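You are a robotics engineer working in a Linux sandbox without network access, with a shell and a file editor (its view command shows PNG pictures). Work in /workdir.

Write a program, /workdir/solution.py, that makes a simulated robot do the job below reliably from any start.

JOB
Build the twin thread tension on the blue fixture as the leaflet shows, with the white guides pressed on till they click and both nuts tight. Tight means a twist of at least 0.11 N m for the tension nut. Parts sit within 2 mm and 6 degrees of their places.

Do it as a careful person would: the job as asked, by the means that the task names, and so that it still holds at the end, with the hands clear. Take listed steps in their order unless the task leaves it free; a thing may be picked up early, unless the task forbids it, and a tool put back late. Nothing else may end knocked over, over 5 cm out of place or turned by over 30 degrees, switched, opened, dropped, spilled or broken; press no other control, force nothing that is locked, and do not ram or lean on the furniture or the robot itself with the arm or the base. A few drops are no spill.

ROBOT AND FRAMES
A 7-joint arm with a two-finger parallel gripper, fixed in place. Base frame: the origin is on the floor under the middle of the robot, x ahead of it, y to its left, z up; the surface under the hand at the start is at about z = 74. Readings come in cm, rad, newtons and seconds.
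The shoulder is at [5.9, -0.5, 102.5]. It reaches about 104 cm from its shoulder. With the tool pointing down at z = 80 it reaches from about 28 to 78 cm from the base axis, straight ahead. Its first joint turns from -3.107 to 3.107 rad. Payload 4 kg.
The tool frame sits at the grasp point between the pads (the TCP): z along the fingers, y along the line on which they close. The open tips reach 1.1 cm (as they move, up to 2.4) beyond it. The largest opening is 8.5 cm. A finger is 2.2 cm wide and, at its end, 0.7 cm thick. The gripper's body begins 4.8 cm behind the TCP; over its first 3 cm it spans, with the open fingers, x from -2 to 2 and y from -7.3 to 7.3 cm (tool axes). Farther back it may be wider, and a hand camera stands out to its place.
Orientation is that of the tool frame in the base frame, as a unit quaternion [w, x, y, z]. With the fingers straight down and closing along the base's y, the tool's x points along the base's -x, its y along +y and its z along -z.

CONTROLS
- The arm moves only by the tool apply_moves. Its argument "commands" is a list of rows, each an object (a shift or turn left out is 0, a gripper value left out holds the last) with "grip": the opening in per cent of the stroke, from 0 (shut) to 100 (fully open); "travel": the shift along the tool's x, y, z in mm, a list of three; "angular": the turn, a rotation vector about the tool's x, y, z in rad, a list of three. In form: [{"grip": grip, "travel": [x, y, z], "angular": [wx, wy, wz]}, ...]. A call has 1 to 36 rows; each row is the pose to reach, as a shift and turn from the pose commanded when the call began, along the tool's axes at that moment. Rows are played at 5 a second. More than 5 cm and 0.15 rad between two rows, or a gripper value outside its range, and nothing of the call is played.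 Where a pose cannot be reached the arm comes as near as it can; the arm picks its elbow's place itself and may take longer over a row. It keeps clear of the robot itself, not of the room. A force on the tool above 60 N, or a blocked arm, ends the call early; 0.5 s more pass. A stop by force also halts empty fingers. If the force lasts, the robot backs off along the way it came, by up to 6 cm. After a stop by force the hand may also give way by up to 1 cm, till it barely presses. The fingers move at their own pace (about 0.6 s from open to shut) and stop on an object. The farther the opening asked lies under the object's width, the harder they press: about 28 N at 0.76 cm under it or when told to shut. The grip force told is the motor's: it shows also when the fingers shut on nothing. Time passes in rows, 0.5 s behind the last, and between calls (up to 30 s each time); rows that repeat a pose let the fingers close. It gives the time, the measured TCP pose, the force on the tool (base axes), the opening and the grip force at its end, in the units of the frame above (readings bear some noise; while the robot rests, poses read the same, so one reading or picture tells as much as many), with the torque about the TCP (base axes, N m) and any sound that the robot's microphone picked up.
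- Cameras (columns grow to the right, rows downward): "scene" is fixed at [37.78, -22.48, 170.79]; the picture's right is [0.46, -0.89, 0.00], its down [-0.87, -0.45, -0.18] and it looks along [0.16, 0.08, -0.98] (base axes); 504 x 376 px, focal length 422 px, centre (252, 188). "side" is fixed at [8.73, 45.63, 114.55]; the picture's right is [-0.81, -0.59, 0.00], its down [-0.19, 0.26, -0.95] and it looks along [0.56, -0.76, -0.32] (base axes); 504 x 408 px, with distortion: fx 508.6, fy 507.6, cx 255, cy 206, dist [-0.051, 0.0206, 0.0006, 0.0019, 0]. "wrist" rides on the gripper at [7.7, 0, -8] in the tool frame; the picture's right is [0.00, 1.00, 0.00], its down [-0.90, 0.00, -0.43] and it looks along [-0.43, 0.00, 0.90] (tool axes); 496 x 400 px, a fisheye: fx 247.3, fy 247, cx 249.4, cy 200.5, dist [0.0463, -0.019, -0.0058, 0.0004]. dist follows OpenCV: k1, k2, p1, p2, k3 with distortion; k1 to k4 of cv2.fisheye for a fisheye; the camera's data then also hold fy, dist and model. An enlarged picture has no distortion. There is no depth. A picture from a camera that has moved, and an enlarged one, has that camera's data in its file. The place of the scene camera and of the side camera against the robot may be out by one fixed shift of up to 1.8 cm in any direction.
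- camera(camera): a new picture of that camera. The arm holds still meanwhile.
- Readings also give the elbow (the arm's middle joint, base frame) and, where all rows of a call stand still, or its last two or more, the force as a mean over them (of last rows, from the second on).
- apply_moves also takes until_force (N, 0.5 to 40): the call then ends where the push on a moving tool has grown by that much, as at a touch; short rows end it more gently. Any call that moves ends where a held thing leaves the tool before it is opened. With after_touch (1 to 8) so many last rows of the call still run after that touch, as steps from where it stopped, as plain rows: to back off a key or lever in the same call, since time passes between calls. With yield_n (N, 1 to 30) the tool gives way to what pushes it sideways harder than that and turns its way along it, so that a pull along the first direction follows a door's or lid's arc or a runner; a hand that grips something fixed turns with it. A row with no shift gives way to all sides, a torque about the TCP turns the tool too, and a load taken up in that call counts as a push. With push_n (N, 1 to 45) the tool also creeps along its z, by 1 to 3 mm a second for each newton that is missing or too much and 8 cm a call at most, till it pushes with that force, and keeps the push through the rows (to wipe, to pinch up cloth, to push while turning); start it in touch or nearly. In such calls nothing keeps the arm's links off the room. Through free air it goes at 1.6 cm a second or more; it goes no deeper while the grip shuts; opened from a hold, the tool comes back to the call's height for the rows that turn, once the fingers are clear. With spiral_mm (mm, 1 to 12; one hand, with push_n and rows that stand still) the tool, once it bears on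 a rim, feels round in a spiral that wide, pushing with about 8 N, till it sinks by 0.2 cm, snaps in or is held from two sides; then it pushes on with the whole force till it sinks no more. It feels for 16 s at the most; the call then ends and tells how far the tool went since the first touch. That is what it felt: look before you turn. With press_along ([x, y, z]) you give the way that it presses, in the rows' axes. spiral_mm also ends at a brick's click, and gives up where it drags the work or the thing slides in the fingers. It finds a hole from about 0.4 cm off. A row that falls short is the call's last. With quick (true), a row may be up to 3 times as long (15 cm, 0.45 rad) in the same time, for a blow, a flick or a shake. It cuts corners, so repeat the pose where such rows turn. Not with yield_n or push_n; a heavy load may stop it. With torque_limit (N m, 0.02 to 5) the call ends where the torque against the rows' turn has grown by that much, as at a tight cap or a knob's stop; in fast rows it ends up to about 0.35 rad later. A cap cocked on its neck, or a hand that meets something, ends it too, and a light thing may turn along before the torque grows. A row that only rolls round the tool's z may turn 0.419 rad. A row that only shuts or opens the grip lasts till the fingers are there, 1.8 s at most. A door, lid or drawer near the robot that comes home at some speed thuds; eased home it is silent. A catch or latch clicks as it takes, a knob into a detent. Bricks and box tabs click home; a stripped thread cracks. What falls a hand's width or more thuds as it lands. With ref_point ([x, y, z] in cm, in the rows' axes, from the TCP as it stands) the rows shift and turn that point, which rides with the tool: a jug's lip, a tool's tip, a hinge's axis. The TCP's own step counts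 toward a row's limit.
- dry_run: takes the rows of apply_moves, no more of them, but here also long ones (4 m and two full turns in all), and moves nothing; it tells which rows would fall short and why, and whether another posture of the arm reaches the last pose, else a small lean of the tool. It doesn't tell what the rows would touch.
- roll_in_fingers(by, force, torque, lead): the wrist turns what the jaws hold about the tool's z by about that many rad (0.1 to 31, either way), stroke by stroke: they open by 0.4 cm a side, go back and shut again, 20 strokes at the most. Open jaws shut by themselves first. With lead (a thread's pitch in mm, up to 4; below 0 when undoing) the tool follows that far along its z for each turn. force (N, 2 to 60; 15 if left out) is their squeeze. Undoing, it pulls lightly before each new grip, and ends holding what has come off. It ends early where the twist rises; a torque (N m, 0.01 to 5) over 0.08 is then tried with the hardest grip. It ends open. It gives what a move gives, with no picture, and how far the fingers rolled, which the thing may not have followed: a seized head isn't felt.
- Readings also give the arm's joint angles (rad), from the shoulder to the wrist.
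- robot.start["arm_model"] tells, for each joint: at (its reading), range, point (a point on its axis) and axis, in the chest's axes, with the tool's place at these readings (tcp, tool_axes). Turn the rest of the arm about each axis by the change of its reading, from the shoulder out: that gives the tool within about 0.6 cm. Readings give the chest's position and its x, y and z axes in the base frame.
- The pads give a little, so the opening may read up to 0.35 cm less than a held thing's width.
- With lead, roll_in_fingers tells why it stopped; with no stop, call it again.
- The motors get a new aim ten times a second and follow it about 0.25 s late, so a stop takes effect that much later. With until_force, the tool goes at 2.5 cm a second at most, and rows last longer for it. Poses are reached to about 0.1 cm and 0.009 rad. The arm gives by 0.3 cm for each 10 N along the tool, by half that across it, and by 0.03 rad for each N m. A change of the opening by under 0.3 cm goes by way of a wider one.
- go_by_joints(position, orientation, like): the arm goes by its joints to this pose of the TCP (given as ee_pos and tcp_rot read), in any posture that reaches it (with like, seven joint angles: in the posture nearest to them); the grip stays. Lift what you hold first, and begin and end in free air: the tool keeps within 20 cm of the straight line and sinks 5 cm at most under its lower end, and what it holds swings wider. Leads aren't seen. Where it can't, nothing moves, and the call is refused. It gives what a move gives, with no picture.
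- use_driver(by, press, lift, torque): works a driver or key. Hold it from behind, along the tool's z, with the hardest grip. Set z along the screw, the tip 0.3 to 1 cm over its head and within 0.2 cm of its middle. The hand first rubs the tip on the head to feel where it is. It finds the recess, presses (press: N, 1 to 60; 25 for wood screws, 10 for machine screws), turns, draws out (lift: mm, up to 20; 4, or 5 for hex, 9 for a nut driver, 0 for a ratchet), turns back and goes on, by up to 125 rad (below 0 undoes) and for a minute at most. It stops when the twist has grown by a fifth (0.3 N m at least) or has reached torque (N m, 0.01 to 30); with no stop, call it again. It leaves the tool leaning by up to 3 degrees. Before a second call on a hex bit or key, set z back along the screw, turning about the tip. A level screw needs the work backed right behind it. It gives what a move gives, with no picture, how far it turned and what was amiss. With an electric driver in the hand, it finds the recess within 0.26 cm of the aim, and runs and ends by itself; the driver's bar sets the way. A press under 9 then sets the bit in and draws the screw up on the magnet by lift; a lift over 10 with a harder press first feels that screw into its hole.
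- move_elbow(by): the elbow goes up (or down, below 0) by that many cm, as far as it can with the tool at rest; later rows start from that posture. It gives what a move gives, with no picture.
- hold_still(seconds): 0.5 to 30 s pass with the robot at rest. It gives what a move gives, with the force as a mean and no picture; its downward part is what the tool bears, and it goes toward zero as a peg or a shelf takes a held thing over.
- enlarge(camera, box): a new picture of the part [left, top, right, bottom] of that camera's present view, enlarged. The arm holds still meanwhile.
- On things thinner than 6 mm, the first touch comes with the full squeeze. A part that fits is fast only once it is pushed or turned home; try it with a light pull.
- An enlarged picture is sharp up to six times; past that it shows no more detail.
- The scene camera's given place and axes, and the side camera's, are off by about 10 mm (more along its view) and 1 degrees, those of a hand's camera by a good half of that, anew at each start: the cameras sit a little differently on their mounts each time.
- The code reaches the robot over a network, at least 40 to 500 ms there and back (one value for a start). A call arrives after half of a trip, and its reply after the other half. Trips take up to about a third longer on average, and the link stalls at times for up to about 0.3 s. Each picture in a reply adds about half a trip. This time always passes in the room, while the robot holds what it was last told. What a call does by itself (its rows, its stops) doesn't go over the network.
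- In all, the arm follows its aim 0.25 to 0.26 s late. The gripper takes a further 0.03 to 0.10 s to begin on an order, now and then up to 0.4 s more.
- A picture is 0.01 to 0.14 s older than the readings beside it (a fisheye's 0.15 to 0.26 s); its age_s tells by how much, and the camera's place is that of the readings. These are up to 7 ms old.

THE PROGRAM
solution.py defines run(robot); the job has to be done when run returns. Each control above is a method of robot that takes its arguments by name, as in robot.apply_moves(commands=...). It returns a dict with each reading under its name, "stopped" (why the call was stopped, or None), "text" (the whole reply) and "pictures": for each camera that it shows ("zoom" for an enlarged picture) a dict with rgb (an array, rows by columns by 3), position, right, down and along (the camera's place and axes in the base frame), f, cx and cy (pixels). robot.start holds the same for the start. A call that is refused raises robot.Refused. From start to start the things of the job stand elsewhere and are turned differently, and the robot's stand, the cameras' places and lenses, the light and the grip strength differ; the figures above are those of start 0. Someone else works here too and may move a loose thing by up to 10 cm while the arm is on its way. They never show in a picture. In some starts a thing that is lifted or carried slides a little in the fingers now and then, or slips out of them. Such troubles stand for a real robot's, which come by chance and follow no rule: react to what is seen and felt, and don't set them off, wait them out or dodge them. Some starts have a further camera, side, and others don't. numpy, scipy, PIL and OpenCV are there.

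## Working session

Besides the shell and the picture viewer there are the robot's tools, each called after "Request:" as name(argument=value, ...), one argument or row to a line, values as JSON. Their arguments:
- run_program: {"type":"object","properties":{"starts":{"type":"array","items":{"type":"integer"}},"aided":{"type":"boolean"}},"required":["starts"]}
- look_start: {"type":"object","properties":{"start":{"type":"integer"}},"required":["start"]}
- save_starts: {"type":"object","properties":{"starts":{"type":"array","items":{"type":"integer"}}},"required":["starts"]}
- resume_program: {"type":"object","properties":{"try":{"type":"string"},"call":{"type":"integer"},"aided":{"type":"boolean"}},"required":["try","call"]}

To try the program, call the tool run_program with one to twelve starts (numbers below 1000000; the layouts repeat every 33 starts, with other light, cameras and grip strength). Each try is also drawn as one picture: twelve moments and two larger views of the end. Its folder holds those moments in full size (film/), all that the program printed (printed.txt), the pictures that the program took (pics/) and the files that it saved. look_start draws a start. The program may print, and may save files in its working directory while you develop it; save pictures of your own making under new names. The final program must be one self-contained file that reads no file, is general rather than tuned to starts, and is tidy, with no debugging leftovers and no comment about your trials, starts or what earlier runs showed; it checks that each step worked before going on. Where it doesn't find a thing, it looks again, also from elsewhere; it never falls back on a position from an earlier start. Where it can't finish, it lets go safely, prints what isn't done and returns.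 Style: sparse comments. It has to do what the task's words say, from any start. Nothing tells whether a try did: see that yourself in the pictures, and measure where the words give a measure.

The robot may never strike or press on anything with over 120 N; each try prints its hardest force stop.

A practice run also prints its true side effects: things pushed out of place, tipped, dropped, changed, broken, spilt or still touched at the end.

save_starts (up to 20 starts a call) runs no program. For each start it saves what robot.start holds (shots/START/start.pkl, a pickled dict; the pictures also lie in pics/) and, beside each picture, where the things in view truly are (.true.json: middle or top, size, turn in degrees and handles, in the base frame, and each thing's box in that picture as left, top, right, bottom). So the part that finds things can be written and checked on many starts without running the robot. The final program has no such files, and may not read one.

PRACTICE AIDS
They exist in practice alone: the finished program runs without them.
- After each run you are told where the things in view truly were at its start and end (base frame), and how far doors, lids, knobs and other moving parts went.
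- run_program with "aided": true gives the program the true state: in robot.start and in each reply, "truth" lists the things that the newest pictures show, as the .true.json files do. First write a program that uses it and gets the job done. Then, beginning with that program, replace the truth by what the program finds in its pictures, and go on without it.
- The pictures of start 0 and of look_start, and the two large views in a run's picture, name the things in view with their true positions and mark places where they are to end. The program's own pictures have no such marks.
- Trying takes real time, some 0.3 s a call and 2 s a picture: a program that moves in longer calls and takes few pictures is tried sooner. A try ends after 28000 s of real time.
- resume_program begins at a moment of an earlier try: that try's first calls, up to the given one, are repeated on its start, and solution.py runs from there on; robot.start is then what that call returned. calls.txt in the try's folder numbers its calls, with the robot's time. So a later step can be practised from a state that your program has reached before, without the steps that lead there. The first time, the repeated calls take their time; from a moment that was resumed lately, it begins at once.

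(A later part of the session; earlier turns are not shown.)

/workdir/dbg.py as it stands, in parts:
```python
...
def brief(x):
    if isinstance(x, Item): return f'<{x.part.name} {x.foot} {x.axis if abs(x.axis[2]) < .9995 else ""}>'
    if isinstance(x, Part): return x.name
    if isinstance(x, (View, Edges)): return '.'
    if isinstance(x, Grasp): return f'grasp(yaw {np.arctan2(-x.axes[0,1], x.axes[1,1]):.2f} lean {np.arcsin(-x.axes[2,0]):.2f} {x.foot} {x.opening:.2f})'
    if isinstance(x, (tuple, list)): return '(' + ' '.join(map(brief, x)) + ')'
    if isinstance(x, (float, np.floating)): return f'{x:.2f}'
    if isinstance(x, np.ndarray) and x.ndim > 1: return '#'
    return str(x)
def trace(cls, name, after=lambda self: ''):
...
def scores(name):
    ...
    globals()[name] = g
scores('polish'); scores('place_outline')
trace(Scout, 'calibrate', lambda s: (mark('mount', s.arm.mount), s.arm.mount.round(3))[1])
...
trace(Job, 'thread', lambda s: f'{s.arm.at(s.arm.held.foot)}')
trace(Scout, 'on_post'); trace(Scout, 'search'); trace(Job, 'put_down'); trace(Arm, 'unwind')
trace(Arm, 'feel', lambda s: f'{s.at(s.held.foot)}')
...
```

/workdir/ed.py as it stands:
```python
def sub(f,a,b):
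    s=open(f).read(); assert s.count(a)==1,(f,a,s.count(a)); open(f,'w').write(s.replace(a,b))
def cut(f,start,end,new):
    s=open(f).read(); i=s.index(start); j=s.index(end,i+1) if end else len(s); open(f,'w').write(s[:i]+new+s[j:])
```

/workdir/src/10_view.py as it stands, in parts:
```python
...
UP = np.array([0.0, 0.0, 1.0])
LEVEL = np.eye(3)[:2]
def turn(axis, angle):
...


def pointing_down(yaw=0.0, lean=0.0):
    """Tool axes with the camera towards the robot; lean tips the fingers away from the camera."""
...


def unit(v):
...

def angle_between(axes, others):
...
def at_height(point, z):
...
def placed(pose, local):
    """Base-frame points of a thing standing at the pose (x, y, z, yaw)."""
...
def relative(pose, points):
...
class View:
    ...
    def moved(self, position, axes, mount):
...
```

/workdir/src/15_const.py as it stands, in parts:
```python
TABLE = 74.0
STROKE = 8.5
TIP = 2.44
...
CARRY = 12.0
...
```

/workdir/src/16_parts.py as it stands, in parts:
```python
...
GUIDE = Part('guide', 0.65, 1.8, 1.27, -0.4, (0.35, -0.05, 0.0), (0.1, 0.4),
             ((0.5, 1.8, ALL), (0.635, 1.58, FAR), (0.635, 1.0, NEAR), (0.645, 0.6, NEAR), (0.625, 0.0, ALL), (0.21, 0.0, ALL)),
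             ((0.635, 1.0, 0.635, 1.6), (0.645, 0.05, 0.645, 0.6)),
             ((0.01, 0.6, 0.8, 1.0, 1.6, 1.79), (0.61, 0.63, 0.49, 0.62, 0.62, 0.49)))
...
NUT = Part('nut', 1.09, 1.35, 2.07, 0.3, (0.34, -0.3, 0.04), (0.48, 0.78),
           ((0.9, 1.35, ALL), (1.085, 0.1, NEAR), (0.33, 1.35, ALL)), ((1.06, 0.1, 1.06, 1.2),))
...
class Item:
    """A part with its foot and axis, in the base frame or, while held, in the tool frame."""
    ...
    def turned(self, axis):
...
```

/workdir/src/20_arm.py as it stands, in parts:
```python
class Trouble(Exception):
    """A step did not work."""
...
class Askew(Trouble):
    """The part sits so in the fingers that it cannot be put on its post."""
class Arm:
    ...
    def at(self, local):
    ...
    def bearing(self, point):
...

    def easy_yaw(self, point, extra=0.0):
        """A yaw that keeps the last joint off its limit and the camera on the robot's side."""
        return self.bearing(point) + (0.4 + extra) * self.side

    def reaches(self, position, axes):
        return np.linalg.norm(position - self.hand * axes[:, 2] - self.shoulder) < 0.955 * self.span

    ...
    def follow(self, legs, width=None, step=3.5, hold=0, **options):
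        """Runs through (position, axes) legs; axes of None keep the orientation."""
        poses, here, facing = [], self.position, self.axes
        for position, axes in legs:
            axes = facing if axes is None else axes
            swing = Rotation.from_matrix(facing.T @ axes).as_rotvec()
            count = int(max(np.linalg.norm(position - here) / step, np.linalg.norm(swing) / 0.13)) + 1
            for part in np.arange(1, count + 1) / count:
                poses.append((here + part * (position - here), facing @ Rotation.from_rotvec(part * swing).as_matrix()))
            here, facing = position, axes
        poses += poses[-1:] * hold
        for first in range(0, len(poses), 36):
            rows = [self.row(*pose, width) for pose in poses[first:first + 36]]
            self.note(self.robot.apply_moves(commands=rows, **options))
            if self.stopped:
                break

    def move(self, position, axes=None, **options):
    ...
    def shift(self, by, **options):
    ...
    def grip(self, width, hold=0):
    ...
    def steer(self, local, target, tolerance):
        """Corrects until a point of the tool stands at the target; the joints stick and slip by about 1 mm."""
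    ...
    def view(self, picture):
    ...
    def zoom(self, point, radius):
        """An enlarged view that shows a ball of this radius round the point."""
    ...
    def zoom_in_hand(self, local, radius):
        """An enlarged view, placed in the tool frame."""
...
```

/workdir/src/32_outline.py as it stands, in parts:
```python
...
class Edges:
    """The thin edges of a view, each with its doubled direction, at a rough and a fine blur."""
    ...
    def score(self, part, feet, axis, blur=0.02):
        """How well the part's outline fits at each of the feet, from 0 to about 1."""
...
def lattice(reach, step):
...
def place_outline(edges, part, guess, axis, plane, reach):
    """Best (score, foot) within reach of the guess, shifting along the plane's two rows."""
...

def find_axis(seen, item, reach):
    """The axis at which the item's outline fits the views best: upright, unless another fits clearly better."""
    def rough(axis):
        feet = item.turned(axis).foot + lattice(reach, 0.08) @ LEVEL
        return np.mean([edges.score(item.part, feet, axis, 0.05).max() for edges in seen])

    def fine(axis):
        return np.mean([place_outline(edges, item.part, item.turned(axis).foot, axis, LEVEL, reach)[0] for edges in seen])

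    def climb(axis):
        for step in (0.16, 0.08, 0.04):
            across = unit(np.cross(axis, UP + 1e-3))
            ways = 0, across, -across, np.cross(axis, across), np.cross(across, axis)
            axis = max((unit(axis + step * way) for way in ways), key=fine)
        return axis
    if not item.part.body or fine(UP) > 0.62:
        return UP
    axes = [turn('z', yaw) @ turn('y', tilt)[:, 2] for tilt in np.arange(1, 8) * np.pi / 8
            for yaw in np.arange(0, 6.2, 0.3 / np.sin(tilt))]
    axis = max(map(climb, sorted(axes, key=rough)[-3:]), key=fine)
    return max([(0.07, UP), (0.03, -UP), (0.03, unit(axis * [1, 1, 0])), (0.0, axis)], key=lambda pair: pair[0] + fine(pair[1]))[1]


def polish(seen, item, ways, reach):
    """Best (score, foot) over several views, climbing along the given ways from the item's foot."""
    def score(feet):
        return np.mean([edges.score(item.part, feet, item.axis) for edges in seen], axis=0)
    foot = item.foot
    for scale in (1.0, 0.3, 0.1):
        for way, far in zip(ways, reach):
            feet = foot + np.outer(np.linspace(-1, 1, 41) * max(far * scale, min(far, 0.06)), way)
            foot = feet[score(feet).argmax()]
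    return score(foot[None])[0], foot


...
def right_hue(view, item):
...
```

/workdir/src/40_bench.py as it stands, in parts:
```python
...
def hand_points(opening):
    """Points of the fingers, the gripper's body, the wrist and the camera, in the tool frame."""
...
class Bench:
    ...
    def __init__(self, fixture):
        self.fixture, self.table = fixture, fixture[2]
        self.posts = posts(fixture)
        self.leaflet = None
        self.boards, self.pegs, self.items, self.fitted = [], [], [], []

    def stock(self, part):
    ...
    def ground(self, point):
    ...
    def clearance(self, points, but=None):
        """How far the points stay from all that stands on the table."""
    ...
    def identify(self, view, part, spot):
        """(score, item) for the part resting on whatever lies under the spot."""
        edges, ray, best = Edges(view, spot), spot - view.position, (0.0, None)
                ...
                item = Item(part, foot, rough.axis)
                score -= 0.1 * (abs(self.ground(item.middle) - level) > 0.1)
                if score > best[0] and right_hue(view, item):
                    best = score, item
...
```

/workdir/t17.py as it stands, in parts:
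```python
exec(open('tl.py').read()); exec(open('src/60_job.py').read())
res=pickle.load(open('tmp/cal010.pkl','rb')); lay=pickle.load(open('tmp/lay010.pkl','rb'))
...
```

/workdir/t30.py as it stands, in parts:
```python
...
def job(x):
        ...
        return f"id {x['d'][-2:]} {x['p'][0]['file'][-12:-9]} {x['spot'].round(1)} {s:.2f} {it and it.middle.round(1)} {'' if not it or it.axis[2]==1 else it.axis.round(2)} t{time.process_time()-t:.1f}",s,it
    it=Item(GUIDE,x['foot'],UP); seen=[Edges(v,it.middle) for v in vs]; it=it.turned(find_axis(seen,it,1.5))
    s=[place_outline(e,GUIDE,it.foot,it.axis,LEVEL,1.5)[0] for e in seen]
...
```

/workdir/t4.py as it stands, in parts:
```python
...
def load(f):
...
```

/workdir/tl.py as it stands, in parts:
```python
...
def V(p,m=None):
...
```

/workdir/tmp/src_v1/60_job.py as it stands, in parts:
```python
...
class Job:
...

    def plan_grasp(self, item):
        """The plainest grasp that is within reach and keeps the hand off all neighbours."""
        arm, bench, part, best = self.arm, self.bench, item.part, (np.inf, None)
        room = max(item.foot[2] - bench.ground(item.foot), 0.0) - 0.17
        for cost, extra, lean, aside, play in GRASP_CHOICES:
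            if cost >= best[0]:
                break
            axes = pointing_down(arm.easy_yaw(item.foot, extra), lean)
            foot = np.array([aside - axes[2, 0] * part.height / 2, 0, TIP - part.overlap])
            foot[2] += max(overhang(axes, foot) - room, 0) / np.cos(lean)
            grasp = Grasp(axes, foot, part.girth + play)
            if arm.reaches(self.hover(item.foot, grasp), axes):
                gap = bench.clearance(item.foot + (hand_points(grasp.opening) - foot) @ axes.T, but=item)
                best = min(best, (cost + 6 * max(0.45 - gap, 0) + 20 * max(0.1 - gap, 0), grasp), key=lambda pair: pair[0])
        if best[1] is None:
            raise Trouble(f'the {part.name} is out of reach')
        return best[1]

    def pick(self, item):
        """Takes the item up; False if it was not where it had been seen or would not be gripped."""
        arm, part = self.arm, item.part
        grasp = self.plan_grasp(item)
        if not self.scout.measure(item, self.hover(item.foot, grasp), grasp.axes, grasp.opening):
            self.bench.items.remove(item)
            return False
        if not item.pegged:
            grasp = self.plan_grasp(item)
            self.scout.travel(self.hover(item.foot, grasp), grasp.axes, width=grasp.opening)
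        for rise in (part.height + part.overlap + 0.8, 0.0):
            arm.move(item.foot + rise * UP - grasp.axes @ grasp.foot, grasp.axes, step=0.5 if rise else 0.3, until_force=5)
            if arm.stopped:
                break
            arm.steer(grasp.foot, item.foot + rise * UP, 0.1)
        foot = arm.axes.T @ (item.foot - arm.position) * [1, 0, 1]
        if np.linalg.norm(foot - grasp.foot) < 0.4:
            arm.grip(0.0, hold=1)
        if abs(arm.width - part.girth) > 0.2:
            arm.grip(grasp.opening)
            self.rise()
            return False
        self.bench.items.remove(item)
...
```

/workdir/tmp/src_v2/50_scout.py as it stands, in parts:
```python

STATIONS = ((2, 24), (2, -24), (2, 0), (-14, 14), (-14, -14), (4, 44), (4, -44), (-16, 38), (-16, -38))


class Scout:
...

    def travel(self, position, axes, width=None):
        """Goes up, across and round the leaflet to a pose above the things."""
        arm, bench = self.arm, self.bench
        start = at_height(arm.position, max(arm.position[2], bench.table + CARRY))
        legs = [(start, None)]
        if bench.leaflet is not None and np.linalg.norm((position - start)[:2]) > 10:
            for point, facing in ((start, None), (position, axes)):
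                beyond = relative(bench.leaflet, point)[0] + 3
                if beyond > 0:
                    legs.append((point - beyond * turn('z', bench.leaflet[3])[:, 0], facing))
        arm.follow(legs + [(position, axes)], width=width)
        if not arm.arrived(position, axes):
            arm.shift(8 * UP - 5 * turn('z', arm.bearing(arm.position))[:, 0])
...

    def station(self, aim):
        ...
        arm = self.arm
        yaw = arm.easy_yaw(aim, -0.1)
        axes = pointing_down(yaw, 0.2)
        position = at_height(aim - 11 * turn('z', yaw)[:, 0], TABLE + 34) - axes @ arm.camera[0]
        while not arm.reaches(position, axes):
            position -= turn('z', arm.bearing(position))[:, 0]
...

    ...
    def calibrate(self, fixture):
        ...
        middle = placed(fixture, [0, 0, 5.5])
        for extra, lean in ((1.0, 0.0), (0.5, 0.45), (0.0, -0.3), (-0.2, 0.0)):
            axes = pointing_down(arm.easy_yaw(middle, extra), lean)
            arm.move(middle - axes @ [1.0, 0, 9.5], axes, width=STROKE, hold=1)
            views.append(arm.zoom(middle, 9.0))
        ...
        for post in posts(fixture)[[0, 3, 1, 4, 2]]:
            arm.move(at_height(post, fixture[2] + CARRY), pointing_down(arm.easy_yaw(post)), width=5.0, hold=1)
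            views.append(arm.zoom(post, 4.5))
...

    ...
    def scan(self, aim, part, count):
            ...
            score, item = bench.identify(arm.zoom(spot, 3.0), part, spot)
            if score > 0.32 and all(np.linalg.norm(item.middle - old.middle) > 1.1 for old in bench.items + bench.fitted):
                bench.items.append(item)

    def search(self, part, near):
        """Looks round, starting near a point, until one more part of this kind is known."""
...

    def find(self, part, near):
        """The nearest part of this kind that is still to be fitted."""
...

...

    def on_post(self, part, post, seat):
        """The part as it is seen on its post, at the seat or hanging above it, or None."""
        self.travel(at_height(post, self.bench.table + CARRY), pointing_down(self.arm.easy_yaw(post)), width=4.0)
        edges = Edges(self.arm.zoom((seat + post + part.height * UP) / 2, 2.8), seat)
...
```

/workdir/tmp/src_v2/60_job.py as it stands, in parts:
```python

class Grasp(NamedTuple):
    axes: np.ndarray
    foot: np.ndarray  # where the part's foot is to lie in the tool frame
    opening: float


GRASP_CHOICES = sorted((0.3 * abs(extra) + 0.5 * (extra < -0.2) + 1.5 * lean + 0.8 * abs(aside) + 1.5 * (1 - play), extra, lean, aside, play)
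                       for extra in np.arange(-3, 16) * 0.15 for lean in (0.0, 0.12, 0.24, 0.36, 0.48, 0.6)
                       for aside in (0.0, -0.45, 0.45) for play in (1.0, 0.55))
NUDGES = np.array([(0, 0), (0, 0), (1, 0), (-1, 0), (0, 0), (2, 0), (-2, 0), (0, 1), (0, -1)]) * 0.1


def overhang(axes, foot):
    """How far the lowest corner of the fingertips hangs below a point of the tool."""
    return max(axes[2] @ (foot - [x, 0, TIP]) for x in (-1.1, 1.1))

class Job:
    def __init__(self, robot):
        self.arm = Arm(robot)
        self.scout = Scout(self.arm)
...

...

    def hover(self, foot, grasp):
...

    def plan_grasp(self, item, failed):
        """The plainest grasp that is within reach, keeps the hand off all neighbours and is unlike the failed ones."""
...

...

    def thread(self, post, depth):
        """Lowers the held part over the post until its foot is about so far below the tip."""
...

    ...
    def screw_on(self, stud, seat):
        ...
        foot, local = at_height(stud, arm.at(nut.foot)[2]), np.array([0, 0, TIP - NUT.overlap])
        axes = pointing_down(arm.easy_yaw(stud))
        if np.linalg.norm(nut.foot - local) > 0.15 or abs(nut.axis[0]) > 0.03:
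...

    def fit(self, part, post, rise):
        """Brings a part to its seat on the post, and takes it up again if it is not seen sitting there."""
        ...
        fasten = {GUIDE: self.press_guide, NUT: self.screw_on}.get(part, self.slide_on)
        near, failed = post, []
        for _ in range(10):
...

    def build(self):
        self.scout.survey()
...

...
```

View /workdir/tmp/m.png

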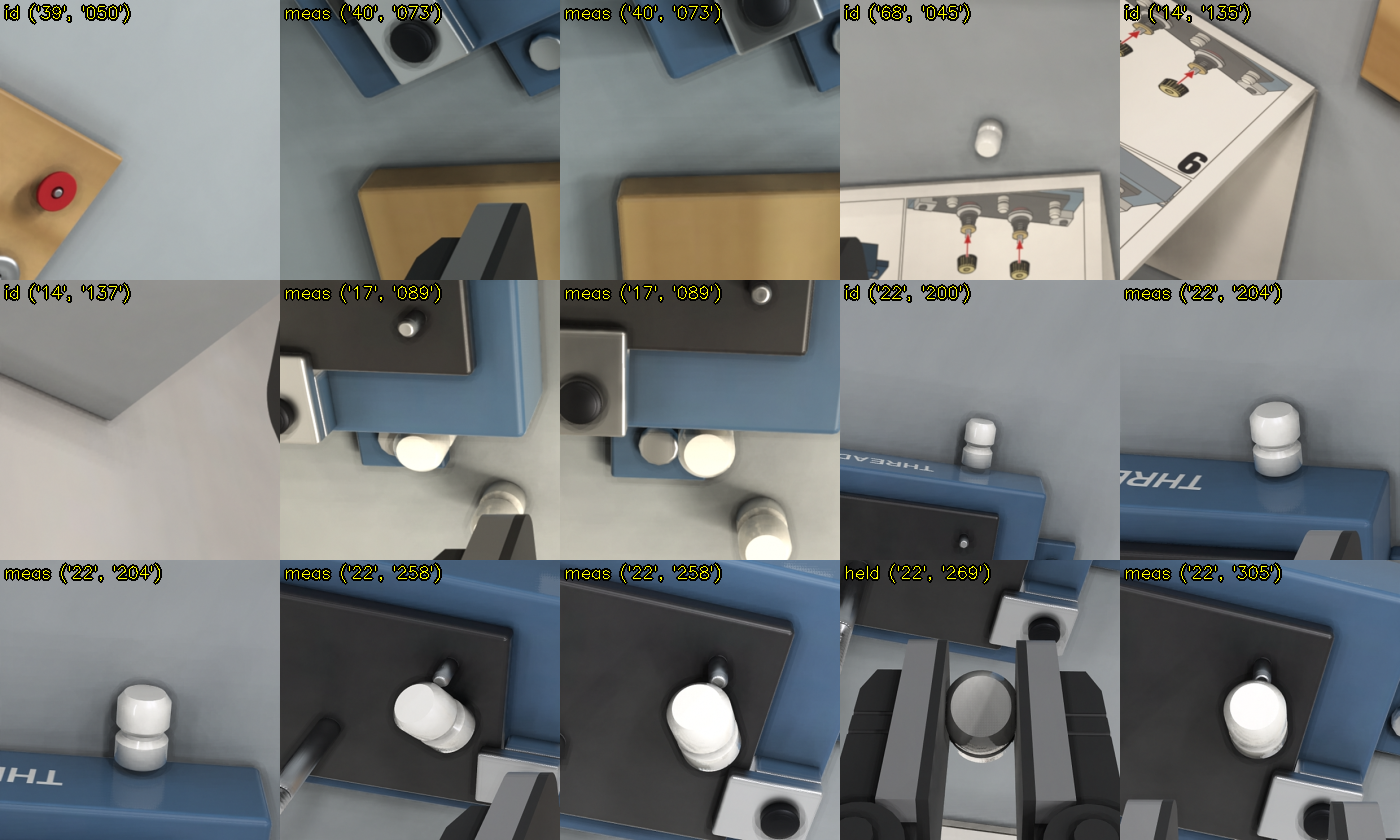

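```bash
cd /workdir && python3 - <<'EOF'
from ed import *
cut('src/32_outline.py',"def find_axis(","def polish(",'''def doubt(axis):
    """How much better than upright a part must fit to be taken as lying, on its head or leaning."""
    return 0.04 * (axis[2] < 0.999) + 0.1 * (0.01 < abs(axis[2]) < 0.999)


def find_axis(seen, item, reach):
    """The axis at which the item's outline fits the views best."""
    def rough(axis):
        feet = item.turned(axis).foot + lattice(reach, 0.09) @ LEVEL
        return np.mean([edges.score(item.part, feet, axis, 0.05).max() for edges in seen]) - doubt(axis)

    def fine(axis):
        return np.mean([place_outline(edges, item.part, item.turned(axis).foot, axis, LEVEL, reach)[0] for edges in seen]) - doubt(axis)

    def climb(axis):
        for step in (0.14, 0.07):
            across = unit(np.cross(axis, UP))
            ways = 0, across, -across, np.cross(axis, across), np.cross(across, axis)
            axis = max((unit(axis + step * way) for way in ways), key=fine)
        return axis
    if not item.part.body or fine(UP) > 0.62:
        return UP
    axes = [turn('z', yaw) @ turn('y', tilt)[:, 2] for tilt in np.arange(1, 6) * np.pi / 8 for yaw in np.arange(0, 6.2, 0.26 / np.sin(tilt))]
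    return max([UP, -UP] + [climb(axis) for axis in sorted(axes, key=rough)[-3:]], key=fine)


''')
sub('src/40_bench.py',"score -= 0.1 * (abs(self.ground(item.middle) - level) > 0.1)","score -= doubt(item.axis) + 0.1 * (abs(self.ground(item.middle) - level) > 0.1)")
EOF
sed -i 's/find_axis(seen,it,1.5)/find_axis(seen,it,1.2)/' t30.py; OMP_NUM_THREADS=1 OPENBLAS_NUM_THREADS=1 timeout 570 python3 t30.py
```

```text
id 83 [0.38 0.45 0.52 0.56 0.72]
id 39 050 [52.5 22.5 75.3] 0.38 [53.4 22.2 74.6] [1.   0.07 0.  ] t3.3
id 44 044 [62.2 22.4 75.3] 0.38 [62.  22.1 74.9]  t2.9
id 14 045 [70.7 20.  75.3] 0.56 [71.2 20.3 74.7] [0.51 0.86 0.  ] t2.9
id 14 133 [71.1 20.8 75.3] 0.52 [71.2 20.4 74.7] [0.51 0.86 0.  ] t2.9
id 14 135 [79.8 -0.5 75.3] 0.21 [79.1 -0.9 75. ] [-0.   -0.92  0.38] t2.8
id 14 137 [96.2 49.2 75.3] 0.21 [95.7 49.9 75.1] [0.   0.71 0.71] t2.8
id 14 143 [70.7 20.1 75.3] 0.45 [71.2 20.4 74.7] [0.51 0.86 0.  ] t2.8
id 22 045 [66.5 19.9 75.3] 0.47 [66.9 19.5 74.7] [0.08 1.   0.  ] t2.7
id 22 132 [66.6 20.  75.3] 0.63 [66.9 19.6 74.7] [0.06 1.   0.  ] t2.6
id 22 200 [50.5 -8.6 75.3] 0.58 [51.1 -8.6 74.7] [-1.    0.02  0.  ] t2.5
id 22 254 [56.  -8.9 75.3] 0.22 [55.3 -8.8 78.1] [-0.91 -0.42  0.  ] t2.3
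meas 93 [0.01 0.25 0.62 0.68 0.78]
meas 39 137 [74.2 -4.4 74. ] [0.03 0.02]  t7.6
meas 40 073 [60.5 -8.3 74. ] [0.26 0.38] [-0.32 -0.84 -0.44] t7.9
meas 44 073 [ 66.3 -16.3  74. ] [0.04 0.03]  t7.6
meas 66 106 [49.6  0.2 74.1] [0.02 0.02]  t7.4
meas 14 124 [70.9 20.4 74. ] [0.62 0.6 ] [0.51 0.86 0.  ] t6.9
meas 14 146 [71.  20.7 74. ] [0.59 0.59] [0.51 0.86 0.  ] t7.1
meas 17 089 [55.2  0.1 74. ] [0.28 0.26]  t6.7
meas 17 104 [55.2  0.2 74.6] [0.34 0.37]  t6.7
meas 17 120 [55.2  0.2 74.6] [0.31 0.36]  t7.1
meas 17 134 [55.2  0.2 74.6] [0.42 0.25]  t6.9
meas 17 147 [55.2  0.2 74.6] [0.3  0.36]  t6.9
meas 17 160 [55.2  0.2 74.6] [0.41 0.35]  t6.6
meas 17 173 [55.2  0.2 74.6] [0.36 0.35]  t6.9
meas 17 187 [55.2  0.2 74.6] [0.31 0.37]  t7.3
meas 17 201 [55.2  0.2 74.6] [0.31 0.35]  t6.3
meas 17 214 [55.2  0.2 74.6] [0.36 0.36]  t6.5
meas 21 103 [61.8 15.2 74. ] [0.06 0.01]  t7.2
meas 22 123 [66.5 19.6 74. ] [0.57 0.62] [0.01 1.   0.  ] t6.6
meas 22 135 [66.7 19.9 74. ] [0.55 0.62] [0.01 1.   0.  ] t6.9
meas 22 204 [50.4 -8.7 74. ] [0.71 0.67] [-1.    0.02  0.  ] t5.5
meas 22 258 [54.9 -9.  77.4] [0.7  0.71] [-0.78 -0.36  0.51] t5.6
meas 22 305 [54.4 -8.8 78.1] [0.72] [-0.68 -0.19  0.71] t2.7
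```

```bash
cd /workdir && python3 - <<'EOF'
from ed import *
f='src/20_arm.py'
cut(f,"    def easy_yaw(","    def reaches(",'''    def facing(self, point, twist=0.0, lean=0.0):
        """Tool axes over a point; a twist of 0 has the camera on the robot's side and the last joint just off its limit."""
        return pointing_down(self.bearing(point) + (0.4 + twist) * self.side, lean)

    def twist(self, position, axes):
        yaw = np.arctan2(-axes[0, 1], axes[1, 1])
        return ((yaw - self.bearing(position)) * self.side + 0.2) % (2 * np.pi) - 0.6

''')
sub(f,"poses, here, facing = [], self.position, self.axes","poses, here, before = [], self.position, self.axes")
sub(f,"axes = facing if axes is None else axes","axes = before if axes is None else axes")
sub(f,"Rotation.from_matrix(facing.T @ axes)","Rotation.from_matrix(before.T @ axes)")
sub(f,"(position - here), facing @ Rotation","(position - here), before @ Rotation")
sub(f,"here, facing = position, axes","here, before = position, axes")

f='src/50_scout.py'
sub(f,"(-16, 38), (-16, -38))\n","(-16, 38), (-16, -38))\nEYES = ((-7.7, 0), (-6, 7), (-6, -7), (-14, 5), (-14, -5), (1, 7), (1, -7), (3, 0), (-20, 0))\n")
cut(f,"    def travel(","        if not arm.arrived",'''    def travel(self, position, axes, width=None):
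        """Goes up, across and round the leaflet to a pose above the things."""
        arm, leaflet = self.arm, self.bench.leaflet
        start = at_height(arm.position, max(arm.position[2], self.bench.table + CARRY))
        ends, twists = np.array([start, position]), [arm.twist(start, arm.axes), arm.twist(position, axes)]
        if leaflet is not None and (np.linalg.norm((position - start)[:2]) > 10 or np.ptp(twists) > 0.8):
            beyond = relative(leaflet, ends)[:, :1] + 3 + 5 * (max(twists) > 1.6)
            ends -= np.maximum(beyond, 0) * turn('z', leaflet[3])[:, 0]
        halfway = [(ends.mean(0), arm.facing(ends.mean(0), np.mean(twists)))] if np.ptp(twists) > 1.5 else []
        arm.follow([(start, None), (ends[0], None), *halfway, (ends[1], axes), (position, axes)], width=width)
''')
cut(f,"        yaw = arm.easy_yaw(aim, -0.1)","        while not arm.reaches",'''        axes = arm.facing(aim, -0.1, 0.2)
        position = at_height(aim + 11 * unit(axes[:, 0] * [1, 1, 0]), TABLE + 34) - axes @ arm.camera[0]
''')
sub(f,"""        for extra, lean in ((1.0, 0.0), (0.5, 0.45), (0.0, -0.3), (-0.2, 0.0)):
            axes = pointing_down(arm.easy_yaw(middle, extra), lean)
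""","""        for twist, lean in ((1.0, 0.0), (0.5, 0.45), (0.0, -0.3), (-0.2, 0.0)):
            axes = arm.facing(middle, twist, lean)
""")
sub(f,"pointing_down(arm.easy_yaw(post)), width=5.0","arm.facing(post), width=5.0")
sub(f,"pointing_down(self.arm.easy_yaw(post))","self.arm.facing(post)")
cut(f,"    def find(self","    def on_post(",'''    def viewpoints(self, item):
        """Two poses, well apart, from which the camera has a free sight of a loose item."""
        arm, bench, stands = self.arm, self.bench, []
        for back, aside in EYES:
            sight = pointing_down(arm.bearing(item.foot) + 0.4 * arm.side) @ [-back, aside, -CARRY - 7.5]
            axes = arm.facing(item.foot, 0.0, max(np.arctan2(-back, CARRY + 7.5) - 0.38, 0))
            position = at_height(item.middle + sight - axes @ arm.camera[0], bench.table + CARRY)
            if arm.reaches(position, axes) and bench.clearance(position + hand_points(5.0) @ axes.T) > 0.5:
                free = bench.clearance(item.middle + np.outer(np.arange(0.7, 6, 0.3), unit(sight)), but=item)
                stands.append((-min(free, 0.55), len(stands), position, axes))
        if not stands:
            raise Trouble(f'the {item.part.name} is out of reach')
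        best, *others = [stand[2:] for stand in sorted(stands)]
        return [other for other in others if np.linalg.norm(other[0] - best[0]) > 5][:1] + [best]

    def measure(self, item, stands, width):
        """Pins the item down from close by; False if it is not there."""
        seen = []
        for stand in stands:
            self.travel(*stand, width=width)
            seen.append(Edges(self.arm.zoom(item.middle, 2.8), item.middle))
        found = item.turned(find_axis(seen, item, 1.2))
        score, found.foot = place_outline(seen[-1], item.part, found.foot, found.axis, LEVEL, 0.6 if item.pegged else 1.5)
        if len(seen) > 1:
            ray = unit(found.middle - seen[-1].view.position)
            score, found.foot = polish(seen, found, [ray, *LEVEL], (1.8, 0.06, 0.06))
            hovering = found.middle[2] - found.half_height - self.bench.ground(found.middle)
            if abs(hovering) < 0.4:
                found.foot -= ray * hovering / ray[2]
        if score - doubt(found.axis) < 0.32 or not right_hue(seen[-1].view, found):
            return False
        item.foot, item.axis = found.foot, found.axis
        return True

''')

f='src/60_job.py'
cut(f,"class Grasp(","NUDGES",'''class Grasp(NamedTuple):
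    axes: np.ndarray
    foot: np.ndarray  # where the part's foot is to lie in the tool frame
    girth: float
    opening: float


GRASP_CHOICES = sorted(
    (0.3 * abs(twist) + 0.5 * (twist < -0.2) + 1.5 * abs(lean) + 0.3 * (lean < 0) + 1.4 * aside ** 2 + 1.5 * (1 - play) + 2 * higher,
     twist, lean, aside, play, higher)
    for twist in np.arange(-3, 38) * 0.15 for lean in np.arange(-4, 6) * 0.12
    for aside in (0.0, -0.45, 0.45, -0.7, 0.7) for play in (1.0, 0.55) for higher in (0.0, 0.3))
MOST_LEAN = 1.25
''')
sub(f,'''

class Job:''','''

def righting_lean(axis):
    """The hand's lean that sets upright a part held with this axis."""
    return np.arctan2(-axis[0], -axis[2])


def fits_post(axis):
    return -0.4 < righting_lean(axis) < 0.75 and abs(axis[1]) < 0.5


def detour(middle, axis):
    """The cost of the turns that a part held like this still needs before it can go on a post."""
    if fits_post(axis):
        return 0.0
    return 1.0 + 2.5 * (axis[0] < 0.5) + 1.5 * (abs(axis[1]) > 0.5) + 1.5 * (axis[0] > 0.5) * max(middle[0] + 0.45, 0)


class Job:''')
cut(f,"    def plan_grasp(","    def thread(",'''    def plan_grasp(self, item):
        """(cost, grasp) of the plainest grasp that is within reach, keeps off all neighbours and is unlike the failed ones."""
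        arm, bench, part, best = self.arm, self.bench, item.part, (np.inf, None)
        room = max(item.middle[2] - bench.ground(item.middle), item.half_height) - min(0.17, 0.2 * part.height)
        for cost, twist, lean, aside, play, higher in GRASP_CHOICES:
            if cost >= best[0]:
                break
            axes = arm.facing(item.foot, twist, lean)
            axis = axes.T @ item.axis
            middle = np.array([aside, 0, TIP - part.overlap - part.height / 2 + higher])
            middle[2] += max(overhang(axes, middle) - room, 0) / np.cos(lean)
            girth = part.height if abs(axis[1]) > 0.5 else part.girth
            grasp = Grasp(axes, middle - axis * part.height / 2, girth, girth + play)
            cost += detour(middle, axis) + 0.7 * sum(angle_between(axes, old.axes) < 0.2 for old in item.failed)
            square = not 0.08 < abs(axis[1]) < 0.997
            if square and middle[2] < TIP + 0.05 and cost < best[0] and arm.reaches(self.hover(item.foot, grasp), axes):
                gap = bench.clearance(item.middle + (hand_points(grasp.opening) - middle) @ axes.T, but=item)
                cost += 6 * max(0.45 - gap, 0) + 20 * max(0.1 - gap, 0)
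                if cost < best[0]:
                    best = cost, grasp
        if best[1] is None:
            raise Trouble(f'the {part.name} is out of reach')
        return best

    def choose(self, part, post):
        """The part of this kind to take next: one that hangs on the post, else the easiest."""
        if not self.bench.stock(part):
            self.scout.search(part, post)
        if not self.bench.stock(part):
            raise Trouble(f'no {part.name} is in sight')

        def effort(item):
            distance = np.linalg.norm((item.foot - post)[:2])
            return distance > 2, self.plan_grasp(item)[0] + 0.01 * distance
        return min(self.bench.stock(part), key=effort)

    def pick(self, item):
        """Takes the item up; False if it was not where it had been seen or would not be gripped."""
        arm, scout = self.arm, self.scout
        if item.pegged:
            grasp = self.plan_grasp(item)[1]
            there = scout.measure(item, [(self.hover(item.foot, grasp), grasp.axes)], grasp.opening)
        else:
            there = scout.measure(item, scout.viewpoints(item), 5.0)
        if not there:
            self.bench.items.remove(item)
            return False
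        grasp = self.plan_grasp(item)[1]
        if not item.pegged:
            scout.travel(self.hover(item.foot, grasp), grasp.axes, width=grasp.opening)
        for rise in (item.part.height + item.part.overlap + 0.8, 0.0):
            target = item.foot + rise * UP
            arm.move(target - grasp.axes @ grasp.foot, grasp.axes, width=grasp.opening, step=0.5 if rise else 0.3, until_force=5)
            if arm.stopped:
                break
            arm.steer(grasp.foot, target, 0.1)
        foot = arm.axes.T @ (item.foot - arm.position)
        foot[1] = grasp.foot[1]
        if np.linalg.norm(foot - grasp.foot) < 0.4:
            arm.grip(0.0, hold=1)
        if abs(arm.width - grasp.girth) > 0.2:
            item.failed.append(grasp)
            arm.grip(grasp.opening)
            self.rise()
            return False
        self.bench.items.remove(item)
        axis = arm.axes.T @ item.axis
        arm.held = Item(item.part, foot, axis if abs(axis[1]) > 0.5 else unit(axis * [1, 0, 1]))
        arm.shift(1.4 * UP, step=0.35)
        return True

    def let_go(self):
        arm = self.arm
        arm.held = None
        arm.grip(min(arm.width + 0.7, STROKE))

    def put_down(self, twist=0.0, lean=0.0):
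        """Lays whatever the fingers hold on a free spot of the table; gives the part where it was let go, if known."""
        arm, bench, held = self.arm, self.bench, self.arm.held
        hand = hand_points(5.0) - [0, 0, TIP]

        def space(spot):
            gap = bench.clearance(spot + UP + hand @ arm.facing(spot, twist, lean).T)
            return min(gap, 4) - 0.1 * abs(np.linalg.norm((spot - arm.shoulder)[:2]) - 42)
        spot = max(placed(bench.fixture, np.pad(lattice(9, 3) - [16, 0], ((0, 0), (0, 1)))), key=space)
        axes = arm.facing(spot, twist, lean)
        self.scout.travel(spot + CARRY * UP, arm.facing(spot, twist))
        arm.move(spot + 6 * UP - TIP * axes[:, 2], axes)
        arm.move(spot + 2.5 * UP - TIP * axes[:, 2], step=0.5, until_force=3)
        if not arm.stopped:
            arm.shift(-3 * UP, step=0.12, until_force=2)
        item = held and Item(held.part, arm.at(held.foot), arm.axes @ held.axis)
        self.let_go()
        self.rise()
        arm.move(arm.position, arm.facing(spot, twist))
        return item

    def turn_over(self):
        """Stands the held part on the table or, where the hand cannot lean that far, lays it there for a better grip."""
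        self.measure_held()
        axis = self.arm.held.axis
        leans = (righting_lean(axis) + np.array([0, 0.5, -0.5]) * np.pi + 2.0) % (2 * np.pi) - 2.0
        leans = leans[(leans > -MOST_LEAN - 0.42) & (leans < 0.6)]
        lean = max(leans[0], -MOST_LEAN) if len(leans) and abs(axis[1]) < 0.5 else 0.0
        item = self.put_down(1.2 if lean < -0.5 else 0.0, lean)
        self.bench.items.append(item.turned(UP if item.axis[2] > 0.85 else unit(item.axis * [1, 1, 0])))

    def upright(self, post):
        """Tool axes in which the held part stands upright at the post."""
        held = self.arm.held
        if not fits_post(held.axis):
            raise Askew(f'the {held.part.name} sits askew in the fingers')
        return self.arm.facing(post, 0.0, righting_lean(held.axis))

    def measure_held(self):
        """Finds the part between the fingers, also if it has slid or turned."""
        held = self.arm.held
        if abs(held.axis[1]) > 0.5:
            return
        edges = Edges(self.arm.zoom_in_hand(held.middle, 2.3), held.middle)
        score, foot = place_outline(edges, held.part, held.foot, held.axis, LEVEL, 0.12)
        best = (score + 0.06, foot, held.axis)
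        for tilt in (np.arange(-39, 40) if held.part.body else np.arange(-4, 5)) * 0.08:
            guess = held.turned(turn('y', tilt) @ held.axis)
            score, foot = place_outline(edges, held.part, guess.foot * [1, 0, 1], guess.axis, np.eye(3)[[0, 2]], 1.2)
            best = max(best, (score - 0.15 * min(abs(tilt), 0.6), foot, guess.axis), key=lambda fit: fit[0])
        _, held.foot, held.axis = best
        held.foot[1] = np.clip(held.foot[1], -0.04, 0.04)
        return best[0]

''')
sub(f,"axes = pointing_down(arm.easy_yaw(stud))","axes = arm.facing(stud)")
cut(f,"        near, failed = post, []","    def build(",'''        for _ in range(15):
            item = self.choose(part, post)
            try:
                if not self.pick(item):
                    if item not in bench.items:
                        scout.search(part, item.foot)
                    continue
                try:
                    fast = fasten(post, seat)
                except Askew:
                    self.turn_over()
                    continue
            except Slipped:
                fast = part not in (GUIDE, NUT)
                if arm.width > 0.15:
                    self.put_down()
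            near = arm.position
            self.rise()
            item = scout.on_post(part, post, seat)
            if item is None:
                scout.search(part, near)
            elif fast and item.foot[2] < seat[2] + 0.17:
                bench.fitted.append(item)
                return
            else:
                bench.items.append(item)
        raise Trouble(f'no {part.name} could be brought to its seat')

''')
EOF
grep -n "easy_yaw" src/*; cat > t32.py <<'EOF'
from tl import *
exec(open('src/60_job.py').read())
from multiprocessing import Pool
D=pickle.load(open('tmp/guides.pkl','rb'))
class A: pass
def job(x):
    t=time.process_time(); v=V(x['p'][0],x['mount']).moved(*x['cam'],x['mount'])
    j=Job.__new__(Job); j.arm=A(); j.arm.held=Item(GUIDE,x['foot'].copy(),x['axis'].copy()); j.arm.zoom_in_hand=lambda *a:v
    s=j.measure_held(); h=j.arm.held
    return x['d'][-2:],x['p'][0]['file'][-12:-9],round(s,2),x['foot'].round(2),x['axis'].round(2),h.foot.round(2),h.axis.round(2),round(time.process_time()-t,1)
if __name__=='__main__':
    cv2.setNumThreads(1)
    with Pool(2) as p: R=p.map(job,[x for x in D if x['kind']=='held'],1)
    for r in R:
        if np.abs(r[3]-r[5]).max()>.06 or r[2]<.55: print(*r)
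EOF
OMP_NUM_THREADS=1 OPENBLAS_NUM_THREADS=1 timeout 570 python3 t32.py
```

```text
14 160 0.57 [0.87 0.   2.4 ] [-0.12 -0.   -0.99] [1.34 0.   1.76] [-0.99 -0.    0.15] 4.3
14 174 0.6 [0.88 0.01 2.4 ] [-0.12 -0.   -0.99] [1.36 0.   1.73] [-0.99 -0.    0.15] 4.1
14 183 0.58 [0.88 0.02 2.4 ] [-0.12 -0.   -0.99] [1.36 0.   1.73] [-0.99 -0.    0.15] 4.1
14 190 0.59 [0.88 0.01 2.4 ] [-0.12 -0.   -0.99] [1.36 0.   1.73] [-0.99 -0.    0.15] 3.8
14 200 0.58 [0.87 0.01 2.4 ] [-0.12 -0.   -0.99] [1.37 0.   1.71] [-0.99 -0.    0.15] 4.0
14 210 0.58 [0.87 0.01 2.4 ] [-0.12 -0.   -0.99] [1.38 0.   1.69] [-0.99 -0.    0.15] 3.9
14 219 0.63 [0.89 0.01 2.4 ] [-0.12 -0.   -0.99] [1.39 0.   1.68] [-0.99 -0.    0.15] 3.9
14 233 0.56 [0.84 0.01 2.4 ] [-0.12 -0.   -0.99] [1.37 0.   1.64] [-0.99 -0.    0.15] 3.9
14 243 0.57 [0.84 0.01 2.4 ] [-0.12 -0.   -0.99] [1.36 0.   1.65] [-0.99 -0.    0.15] 3.9
22 162 0.44 [-0.11 -0.03  3.11] [-0. -0. -1.] [1.26 0.   1.79] [-1.   -0.   -0.05] 4.2
22 173 0.46 [-0.11 -0.03  3.11] [-0. -0. -1.] [1.24 0.   1.82] [-1.   -0.   -0.05] 4.2
22 184 0.47 [-0.11 -0.03  3.11] [-0. -0. -1.] [1.29 0.   1.75] [-1.   -0.   -0.05] 4.1
22 216 0.48 [-0.01 -0.03  2.92] [ 0.  0. -1.] [-0.   -0.03  2.92] [ 0.  0. -1.] 4.1
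22 226 0.53 [-0.01 -0.02  2.92] [ 0.  0. -1.] [-0.   -0.03  2.92] [ 0.  0. -1.] 4.2
22 237 0.5 [-0.02 -0.03  2.92] [ 0.  0. -1.] [-0.01 -0.03  2.92] [ 0.  0. -1.] 4.2
22 269 0.62 [ 0.18 -0.03  2.84] [-0.12  0.   -0.99] [-0.78  0.    2.27] [ 0.75  0.   -0.67] 4.2
22 279 0.6 [ 0.18 -0.03  2.84] [-0.12  0.   -0.99] [-0.77  0.    2.25] [ 0.75  0.   -0.67] 4.1
22 288 0.57 [ 0.18 -0.03  2.84] [-0.12  0.   -0.99] [-0.79  0.    2.27] [ 0.75  0.   -0.67] 4.0
22 313 0.59 [-0.71  0.    3.42] [ 0.24  0.01 -0.97] [-0.99  0.    2.66] [ 0.72  0.01 -0.7 ] 4.1
22 321 0.59 [-0.73  0.01  3.42] [ 0.24  0.01 -0.97] [-0.93  0.    2.58] [ 0.72  0.01 -0.7 ] 4.0
22 329 0.53 [-0.7  -0.03  3.42] [ 0.24  0.01 -0.97] [-0.83  0.02  3.42] [ 0.24  0.01 -0.97] 4.0
22 338 0.6 [-0.71 -0.03  3.42] [ 0.24  0.01 -0.97] [-1.12  0.    2.63] [ 0.77  0.01 -0.64] 4.1
22 347 0.55 [-0.71 -0.02  3.42] [ 0.24  0.01 -0.97] [-0.94  0.    2.6 ] [ 0.72  0.01 -0.7 ] 4.0
22 357 0.59 [-0.71 -0.03  3.42] [ 0.24  0.01 -0.97] [-0.92  0.    2.56] [ 0.72  0.01 -0.7 ] 4.1
22 366 0.55 [-0.72 -0.03  3.42] [ 0.24  0.01 -0.97] [-0.9   0.    2.56] [ 0.72  0.01 -0.7 ] 4.0
22 375 0.58 [-0.71 -0.03  3.42] [ 0.24  0.01 -0.97] [-0.92  0.    2.57] [ 0.72  0.01 -0.7 ] 4.1
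```

```bash
cd /workdir && python3 - <<'EOF'
from ed import *
sub('src/40_bench.py',"        self.boards, self.pegs, self.items, self.fitted = [], [], [], []\n","        self.boards, self.pegs, self.items, self.fitted, self.misses = [], [], [], [], []\n")
sub('src/50_scout.py',"""            if score > 0.32 and all(""","""            score -= 0.06 * sum(np.linalg.norm((miss - spot)[:2]) < 2 for miss in bench.misses)
            if score > 0.32 and all(""")
sub('src/60_job.py',"""            self.bench.items.remove(item)
            return False
        grasp = self.plan_grasp(item)[1]
""","""            self.bench.items.remove(item)
            self.bench.misses.append(item.middle)
            scout.search(item.part, item.foot)
            return False
        grasp = self.plan_grasp(item)[1]
""")
sub('src/60_job.py',"""                    if item not in bench.items:
                        scout.search(part, item.foot)
""","")
sub('dbg.py',"scores('polish'); scores('place_outline')","scores('polish'); scores('place_outline'); scores('find_axis')")
sub('dbg.py',"trace(Job, 'put_down');","trace(Job, 'put_down'); trace(Job, 'turn_over');")
sub('dbg.py',"    if isinstance(x, (tuple, list))","    if isinstance(x, list) and x and isinstance(x[0], tuple): return ' '.join(str(s[0].round(0)) for s in x)\n    if isinstance(x, (tuple, list))")
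sub('dbg.py',"yaw {np.arctan2(-x.axes[0,1], x.axes[1,1]):.2f}","yaw {np.arctan2(-x.axes[0,1], x.axes[1,1]):.2f}")
EOF
cat > guides_only.py <<'EOF'


_init = Job.__init__
def init(self, robot):
    _init(self, robot); self.steps = self.steps[:3]
Job.__init__ = init
EOF
./build.sh guides_only.py dbg.py
```

```text
(no output)
```

Request:
run_program(
  starts=[14,17,22],
)

```text
start 14: the program ran to its end; ended at 330 s after 169 calls; force stops 0; side effects: none; picture: runs/018_start14/film.png
truly, at the start (base frame, cm): felt washer middle [58.0, 10.0, 76.6], turned -89.0 degrees; felt washer middle [57.9, 15.6, 76.6], turned -89.0 degrees; tension disc middle [63.7, 4.5, 76.6], turned -89.0 degrees; tension disc middle [63.6, 10.1, 76.6], turned -89.0 degrees; tension disc middle [63.5, 15.7, 76.6], turned -89.0 degrees; tension disc middle [58.1, 4.4, 76.6], turned -89.0 degrees; spring cup middle [50.4, -45.5, 76.6], turned -55.0 degrees; spring cup middle [47.2, -40.9, 76.6], turned -55.0 degrees; tension spring middle [58.2, -46.9, 77.1], turned -55.0 degrees; tension spring middle [55.0, -42.3, 77.1], turned -55.0 degrees; stop washer middle [51.8, -37.7, 76.5], turned -55.0 degrees; stop washer middle [53.6, -50.1, 76.5], turned -55.0 degrees; thread guide middle [71.3, 20.3, 74.6], turned 151.0 degrees; thread guide middle [70.7, -13.6, 74.9], turned 139.0 degrees; thread guide middle [50.0, 5.7, 74.9], turned -135.0 degrees; tension nut middle [59.6, -39.1, 77.1], turned -55.0 degrees
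truly, at the end (base frame, cm): felt washer middle [58.0, 10.0, 76.6], turned -89.0 degrees; felt washer middle [57.9, 15.6, 76.6], turned -89.0 degrees; tension disc middle [63.7, 4.5, 76.6], turned -89.0 degrees; tension disc middle [63.6, 10.1, 76.6], turned -89.0 degrees; tension disc middle [63.5, 15.7, 76.6], turned -89.0 degrees; tension disc middle [58.1, 4.4, 76.6], turned -89.0 degrees; spring cup middle [50.4, -45.5, 76.6], turned -55.0 degrees; spring cup middle [47.2, -40.9, 76.6], turned -55.0 degrees; tension spring middle [58.2, -46.9, 77.1], turned -55.0 degrees; tension spring middle [55.0, -42.3, 77.1], turned -55.0 degrees; stop washer middle [51.8, -37.7, 76.5], turned -55.0 degrees; stop washer middle [53.6, -50.1, 76.5], turned -55.0 degrees; thread guide middle [54.4, -8.8, 78.3], turned -28.0 degrees; thread guide middle [54.4, -21.2, 78.3], turned 127.0 degrees; thread guide middle [54.4, -15.0, 78.3], turned -159.0 degrees; tension nut middle [59.6, -39.1, 77.1], turned -55.0 degrees
The twin thread tension is built: the guides have clicked and both nuts are tight.

start 17: the program ran to its end; ended at 325 s after 128 calls; force stops 0; side effects: none; picture: runs/018_start17/film.png
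truly, at the start (base frame, cm): felt washer middle [55.0, 20.5, 76.6], turned -108.0 degrees; felt washer middle [56.6, 25.8, 76.6], turned -108.0 degrees; tension disc middle [58.6, 13.4, 76.6], turned -108.0 degrees; tension disc middle [60.3, 18.8, 76.6], turned -108.0 degrees; tension disc middle [62.0, 24.1, 76.6], turned -108.0 degrees; tension disc middle [53.3, 15.1, 76.6], turned -108.0 degrees; spring cup middle [47.5, -30.1, 76.6], turned -124.0 degrees; spring cup middle [50.7, -25.5, 76.6], turned -124.0 degrees; tension spring middle [49.0, -37.9, 77.1], turned -124.0 degrees; tension spring middle [52.2, -33.3, 77.1], turned -124.0 degrees; stop washer middle [55.3, -28.7, 76.5], turned -124.0 degrees; stop washer middle [44.4, -34.8, 76.5], turned -124.0 degrees; thread guide middle [69.5, -13.6, 74.9], turned 164.0 degrees; thread guide middle [55.2, 0.2, 75.5], turned 86.0 degrees; thread guide middle [53.6, 3.0, 74.9], turned -122.0 degrees; tension nut middle [56.8, -36.4, 77.1], turned -124.0 degrees
truly, at the end (base frame, cm): felt washer middle [55.0, 20.5, 76.6], turned -108.0 degrees; felt washer middle [56.6, 25.8, 76.6], turned -108.0 degrees; tension disc middle [58.6, 13.4, 76.6], turned -108.0 degrees; tension disc middle [60.3, 18.8, 76.6], turned -108.0 degrees; tension disc middle [62.0, 24.1, 76.6], turned -108.0 degrees; tension disc middle [53.3, 15.1, 76.6], turned -108.0 degrees; spring cup middle [47.5, -30.1, 76.6], turned -124.0 degrees; spring cup middle [50.7, -25.5, 76.6], turned -124.0 degrees; tension spring middle [49.0, -37.9, 77.1], turned -124.0 degrees; tension spring middle [52.2, -33.3, 77.1], turned -124.0 degrees; stop washer middle [55.3, -28.7, 76.5], turned -124.0 degrees; stop washer middle [44.4, -34.8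, 76.5], turned -124.0 degrees; thread guide middle [54.4, -16.2, 78.3], turned 159.0 degrees; thread guide middle [54.4, -3.8, 78.3], turned 12.0 degrees; thread guide middle [54.4, -10.0, 78.3], turned 145.0 degrees; tension nut middle [56.8, -36.4, 77.1], turned -124.0 degrees
The twin thread tension is built: the guides have clicked and both nuts are tight.

start 22: the program ran to its end; ended at 312 s after 167 calls; force stops 0; side effects: none; picture: runs/018_start22/film.png
truly, at the start (base frame, cm): felt washer middle [52.9, 13.3, 76.6], turned -105.0 degrees; felt washer middle [54.3, 18.7, 76.6], turned -105.0 degrees; tension disc middle [56.8, 6.4, 76.6], turned -105.0 degrees; tension disc middle [58.3, 11.8, 76.6], turned -105.0 degrees; tension disc middle [59.7, 17.3, 76.6], turned -105.0 degrees; tension disc middle [51.4, 7.9, 76.6], turned -105.0 degrees; spring cup middle [54.9, -39.8, 76.6], turned -78.0 degrees; spring cup middle [53.6, -34.4, 76.6], turned -78.0 degrees; tension spring middle [61.5, -44.1, 77.1], turned -78.0 degrees; tension spring middle [60.3, -38.6, 77.1], turned -78.0 degrees; stop washer middle [59.1, -33.2, 76.5], turned -78.0 degrees; stop washer middle [56.1, -45.3, 76.5], turned -78.0 degrees; thread guide middle [50.3, -15.0, 74.9], turned -94.0 degrees; thread guide middle [67.0, 19.7, 74.6], turned 178.0 degrees; thread guide middle [50.5, -7.1, 74.9], turned 104.0 degrees; tension nut middle [65.8, -37.4, 77.1], turned -78.0 degrees
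truly, at the end (base frame, cm): felt washer middle [52.9, 13.3, 76.6], turned -105.0 degrees; felt washer middle [54.3, 18.7, 76.6], turned -105.0 degrees; tension disc middle [56.8, 6.4, 76.6], turned -105.0 degrees; tension disc middle [58.3, 11.8, 76.6], turned -105.0 degrees; tension disc middle [59.7, 17.3, 76.6], turned -105.0 degrees; tension disc middle [51.4, 7.9, 76.6], turned -105.0 degrees; spring cup middle [54.9, -39.8, 76.6], turned -78.0 degrees; spring cup middle [53.6, -34.4, 76.6], turned -78.0 degrees; tension spring middle [61.5, -44.1, 77.1], turned -78.0 degrees; tension spring middle [60.3, -38.6, 77.1], turned -78.0 degrees; stop washer middle [59.1, -33.2, 76.5], turned -78.0 degrees; stop washer middle [56.1, -45.3, 76.5], turned -78.0 degrees; thread guide middle [54.4, -21.2, 78.3], turned -103.0 degrees; thread guide middle [54.4, -8.8, 78.3], turned 9.0 degrees; thread guide middle [54.4, -15.0, 78.3], turned 71.0 degrees; tension nut middle [65.8, -37.4, 77.1], turned -78.0 degrees
The twin thread tension is built: the guides have clicked and both nuts are tight.
```

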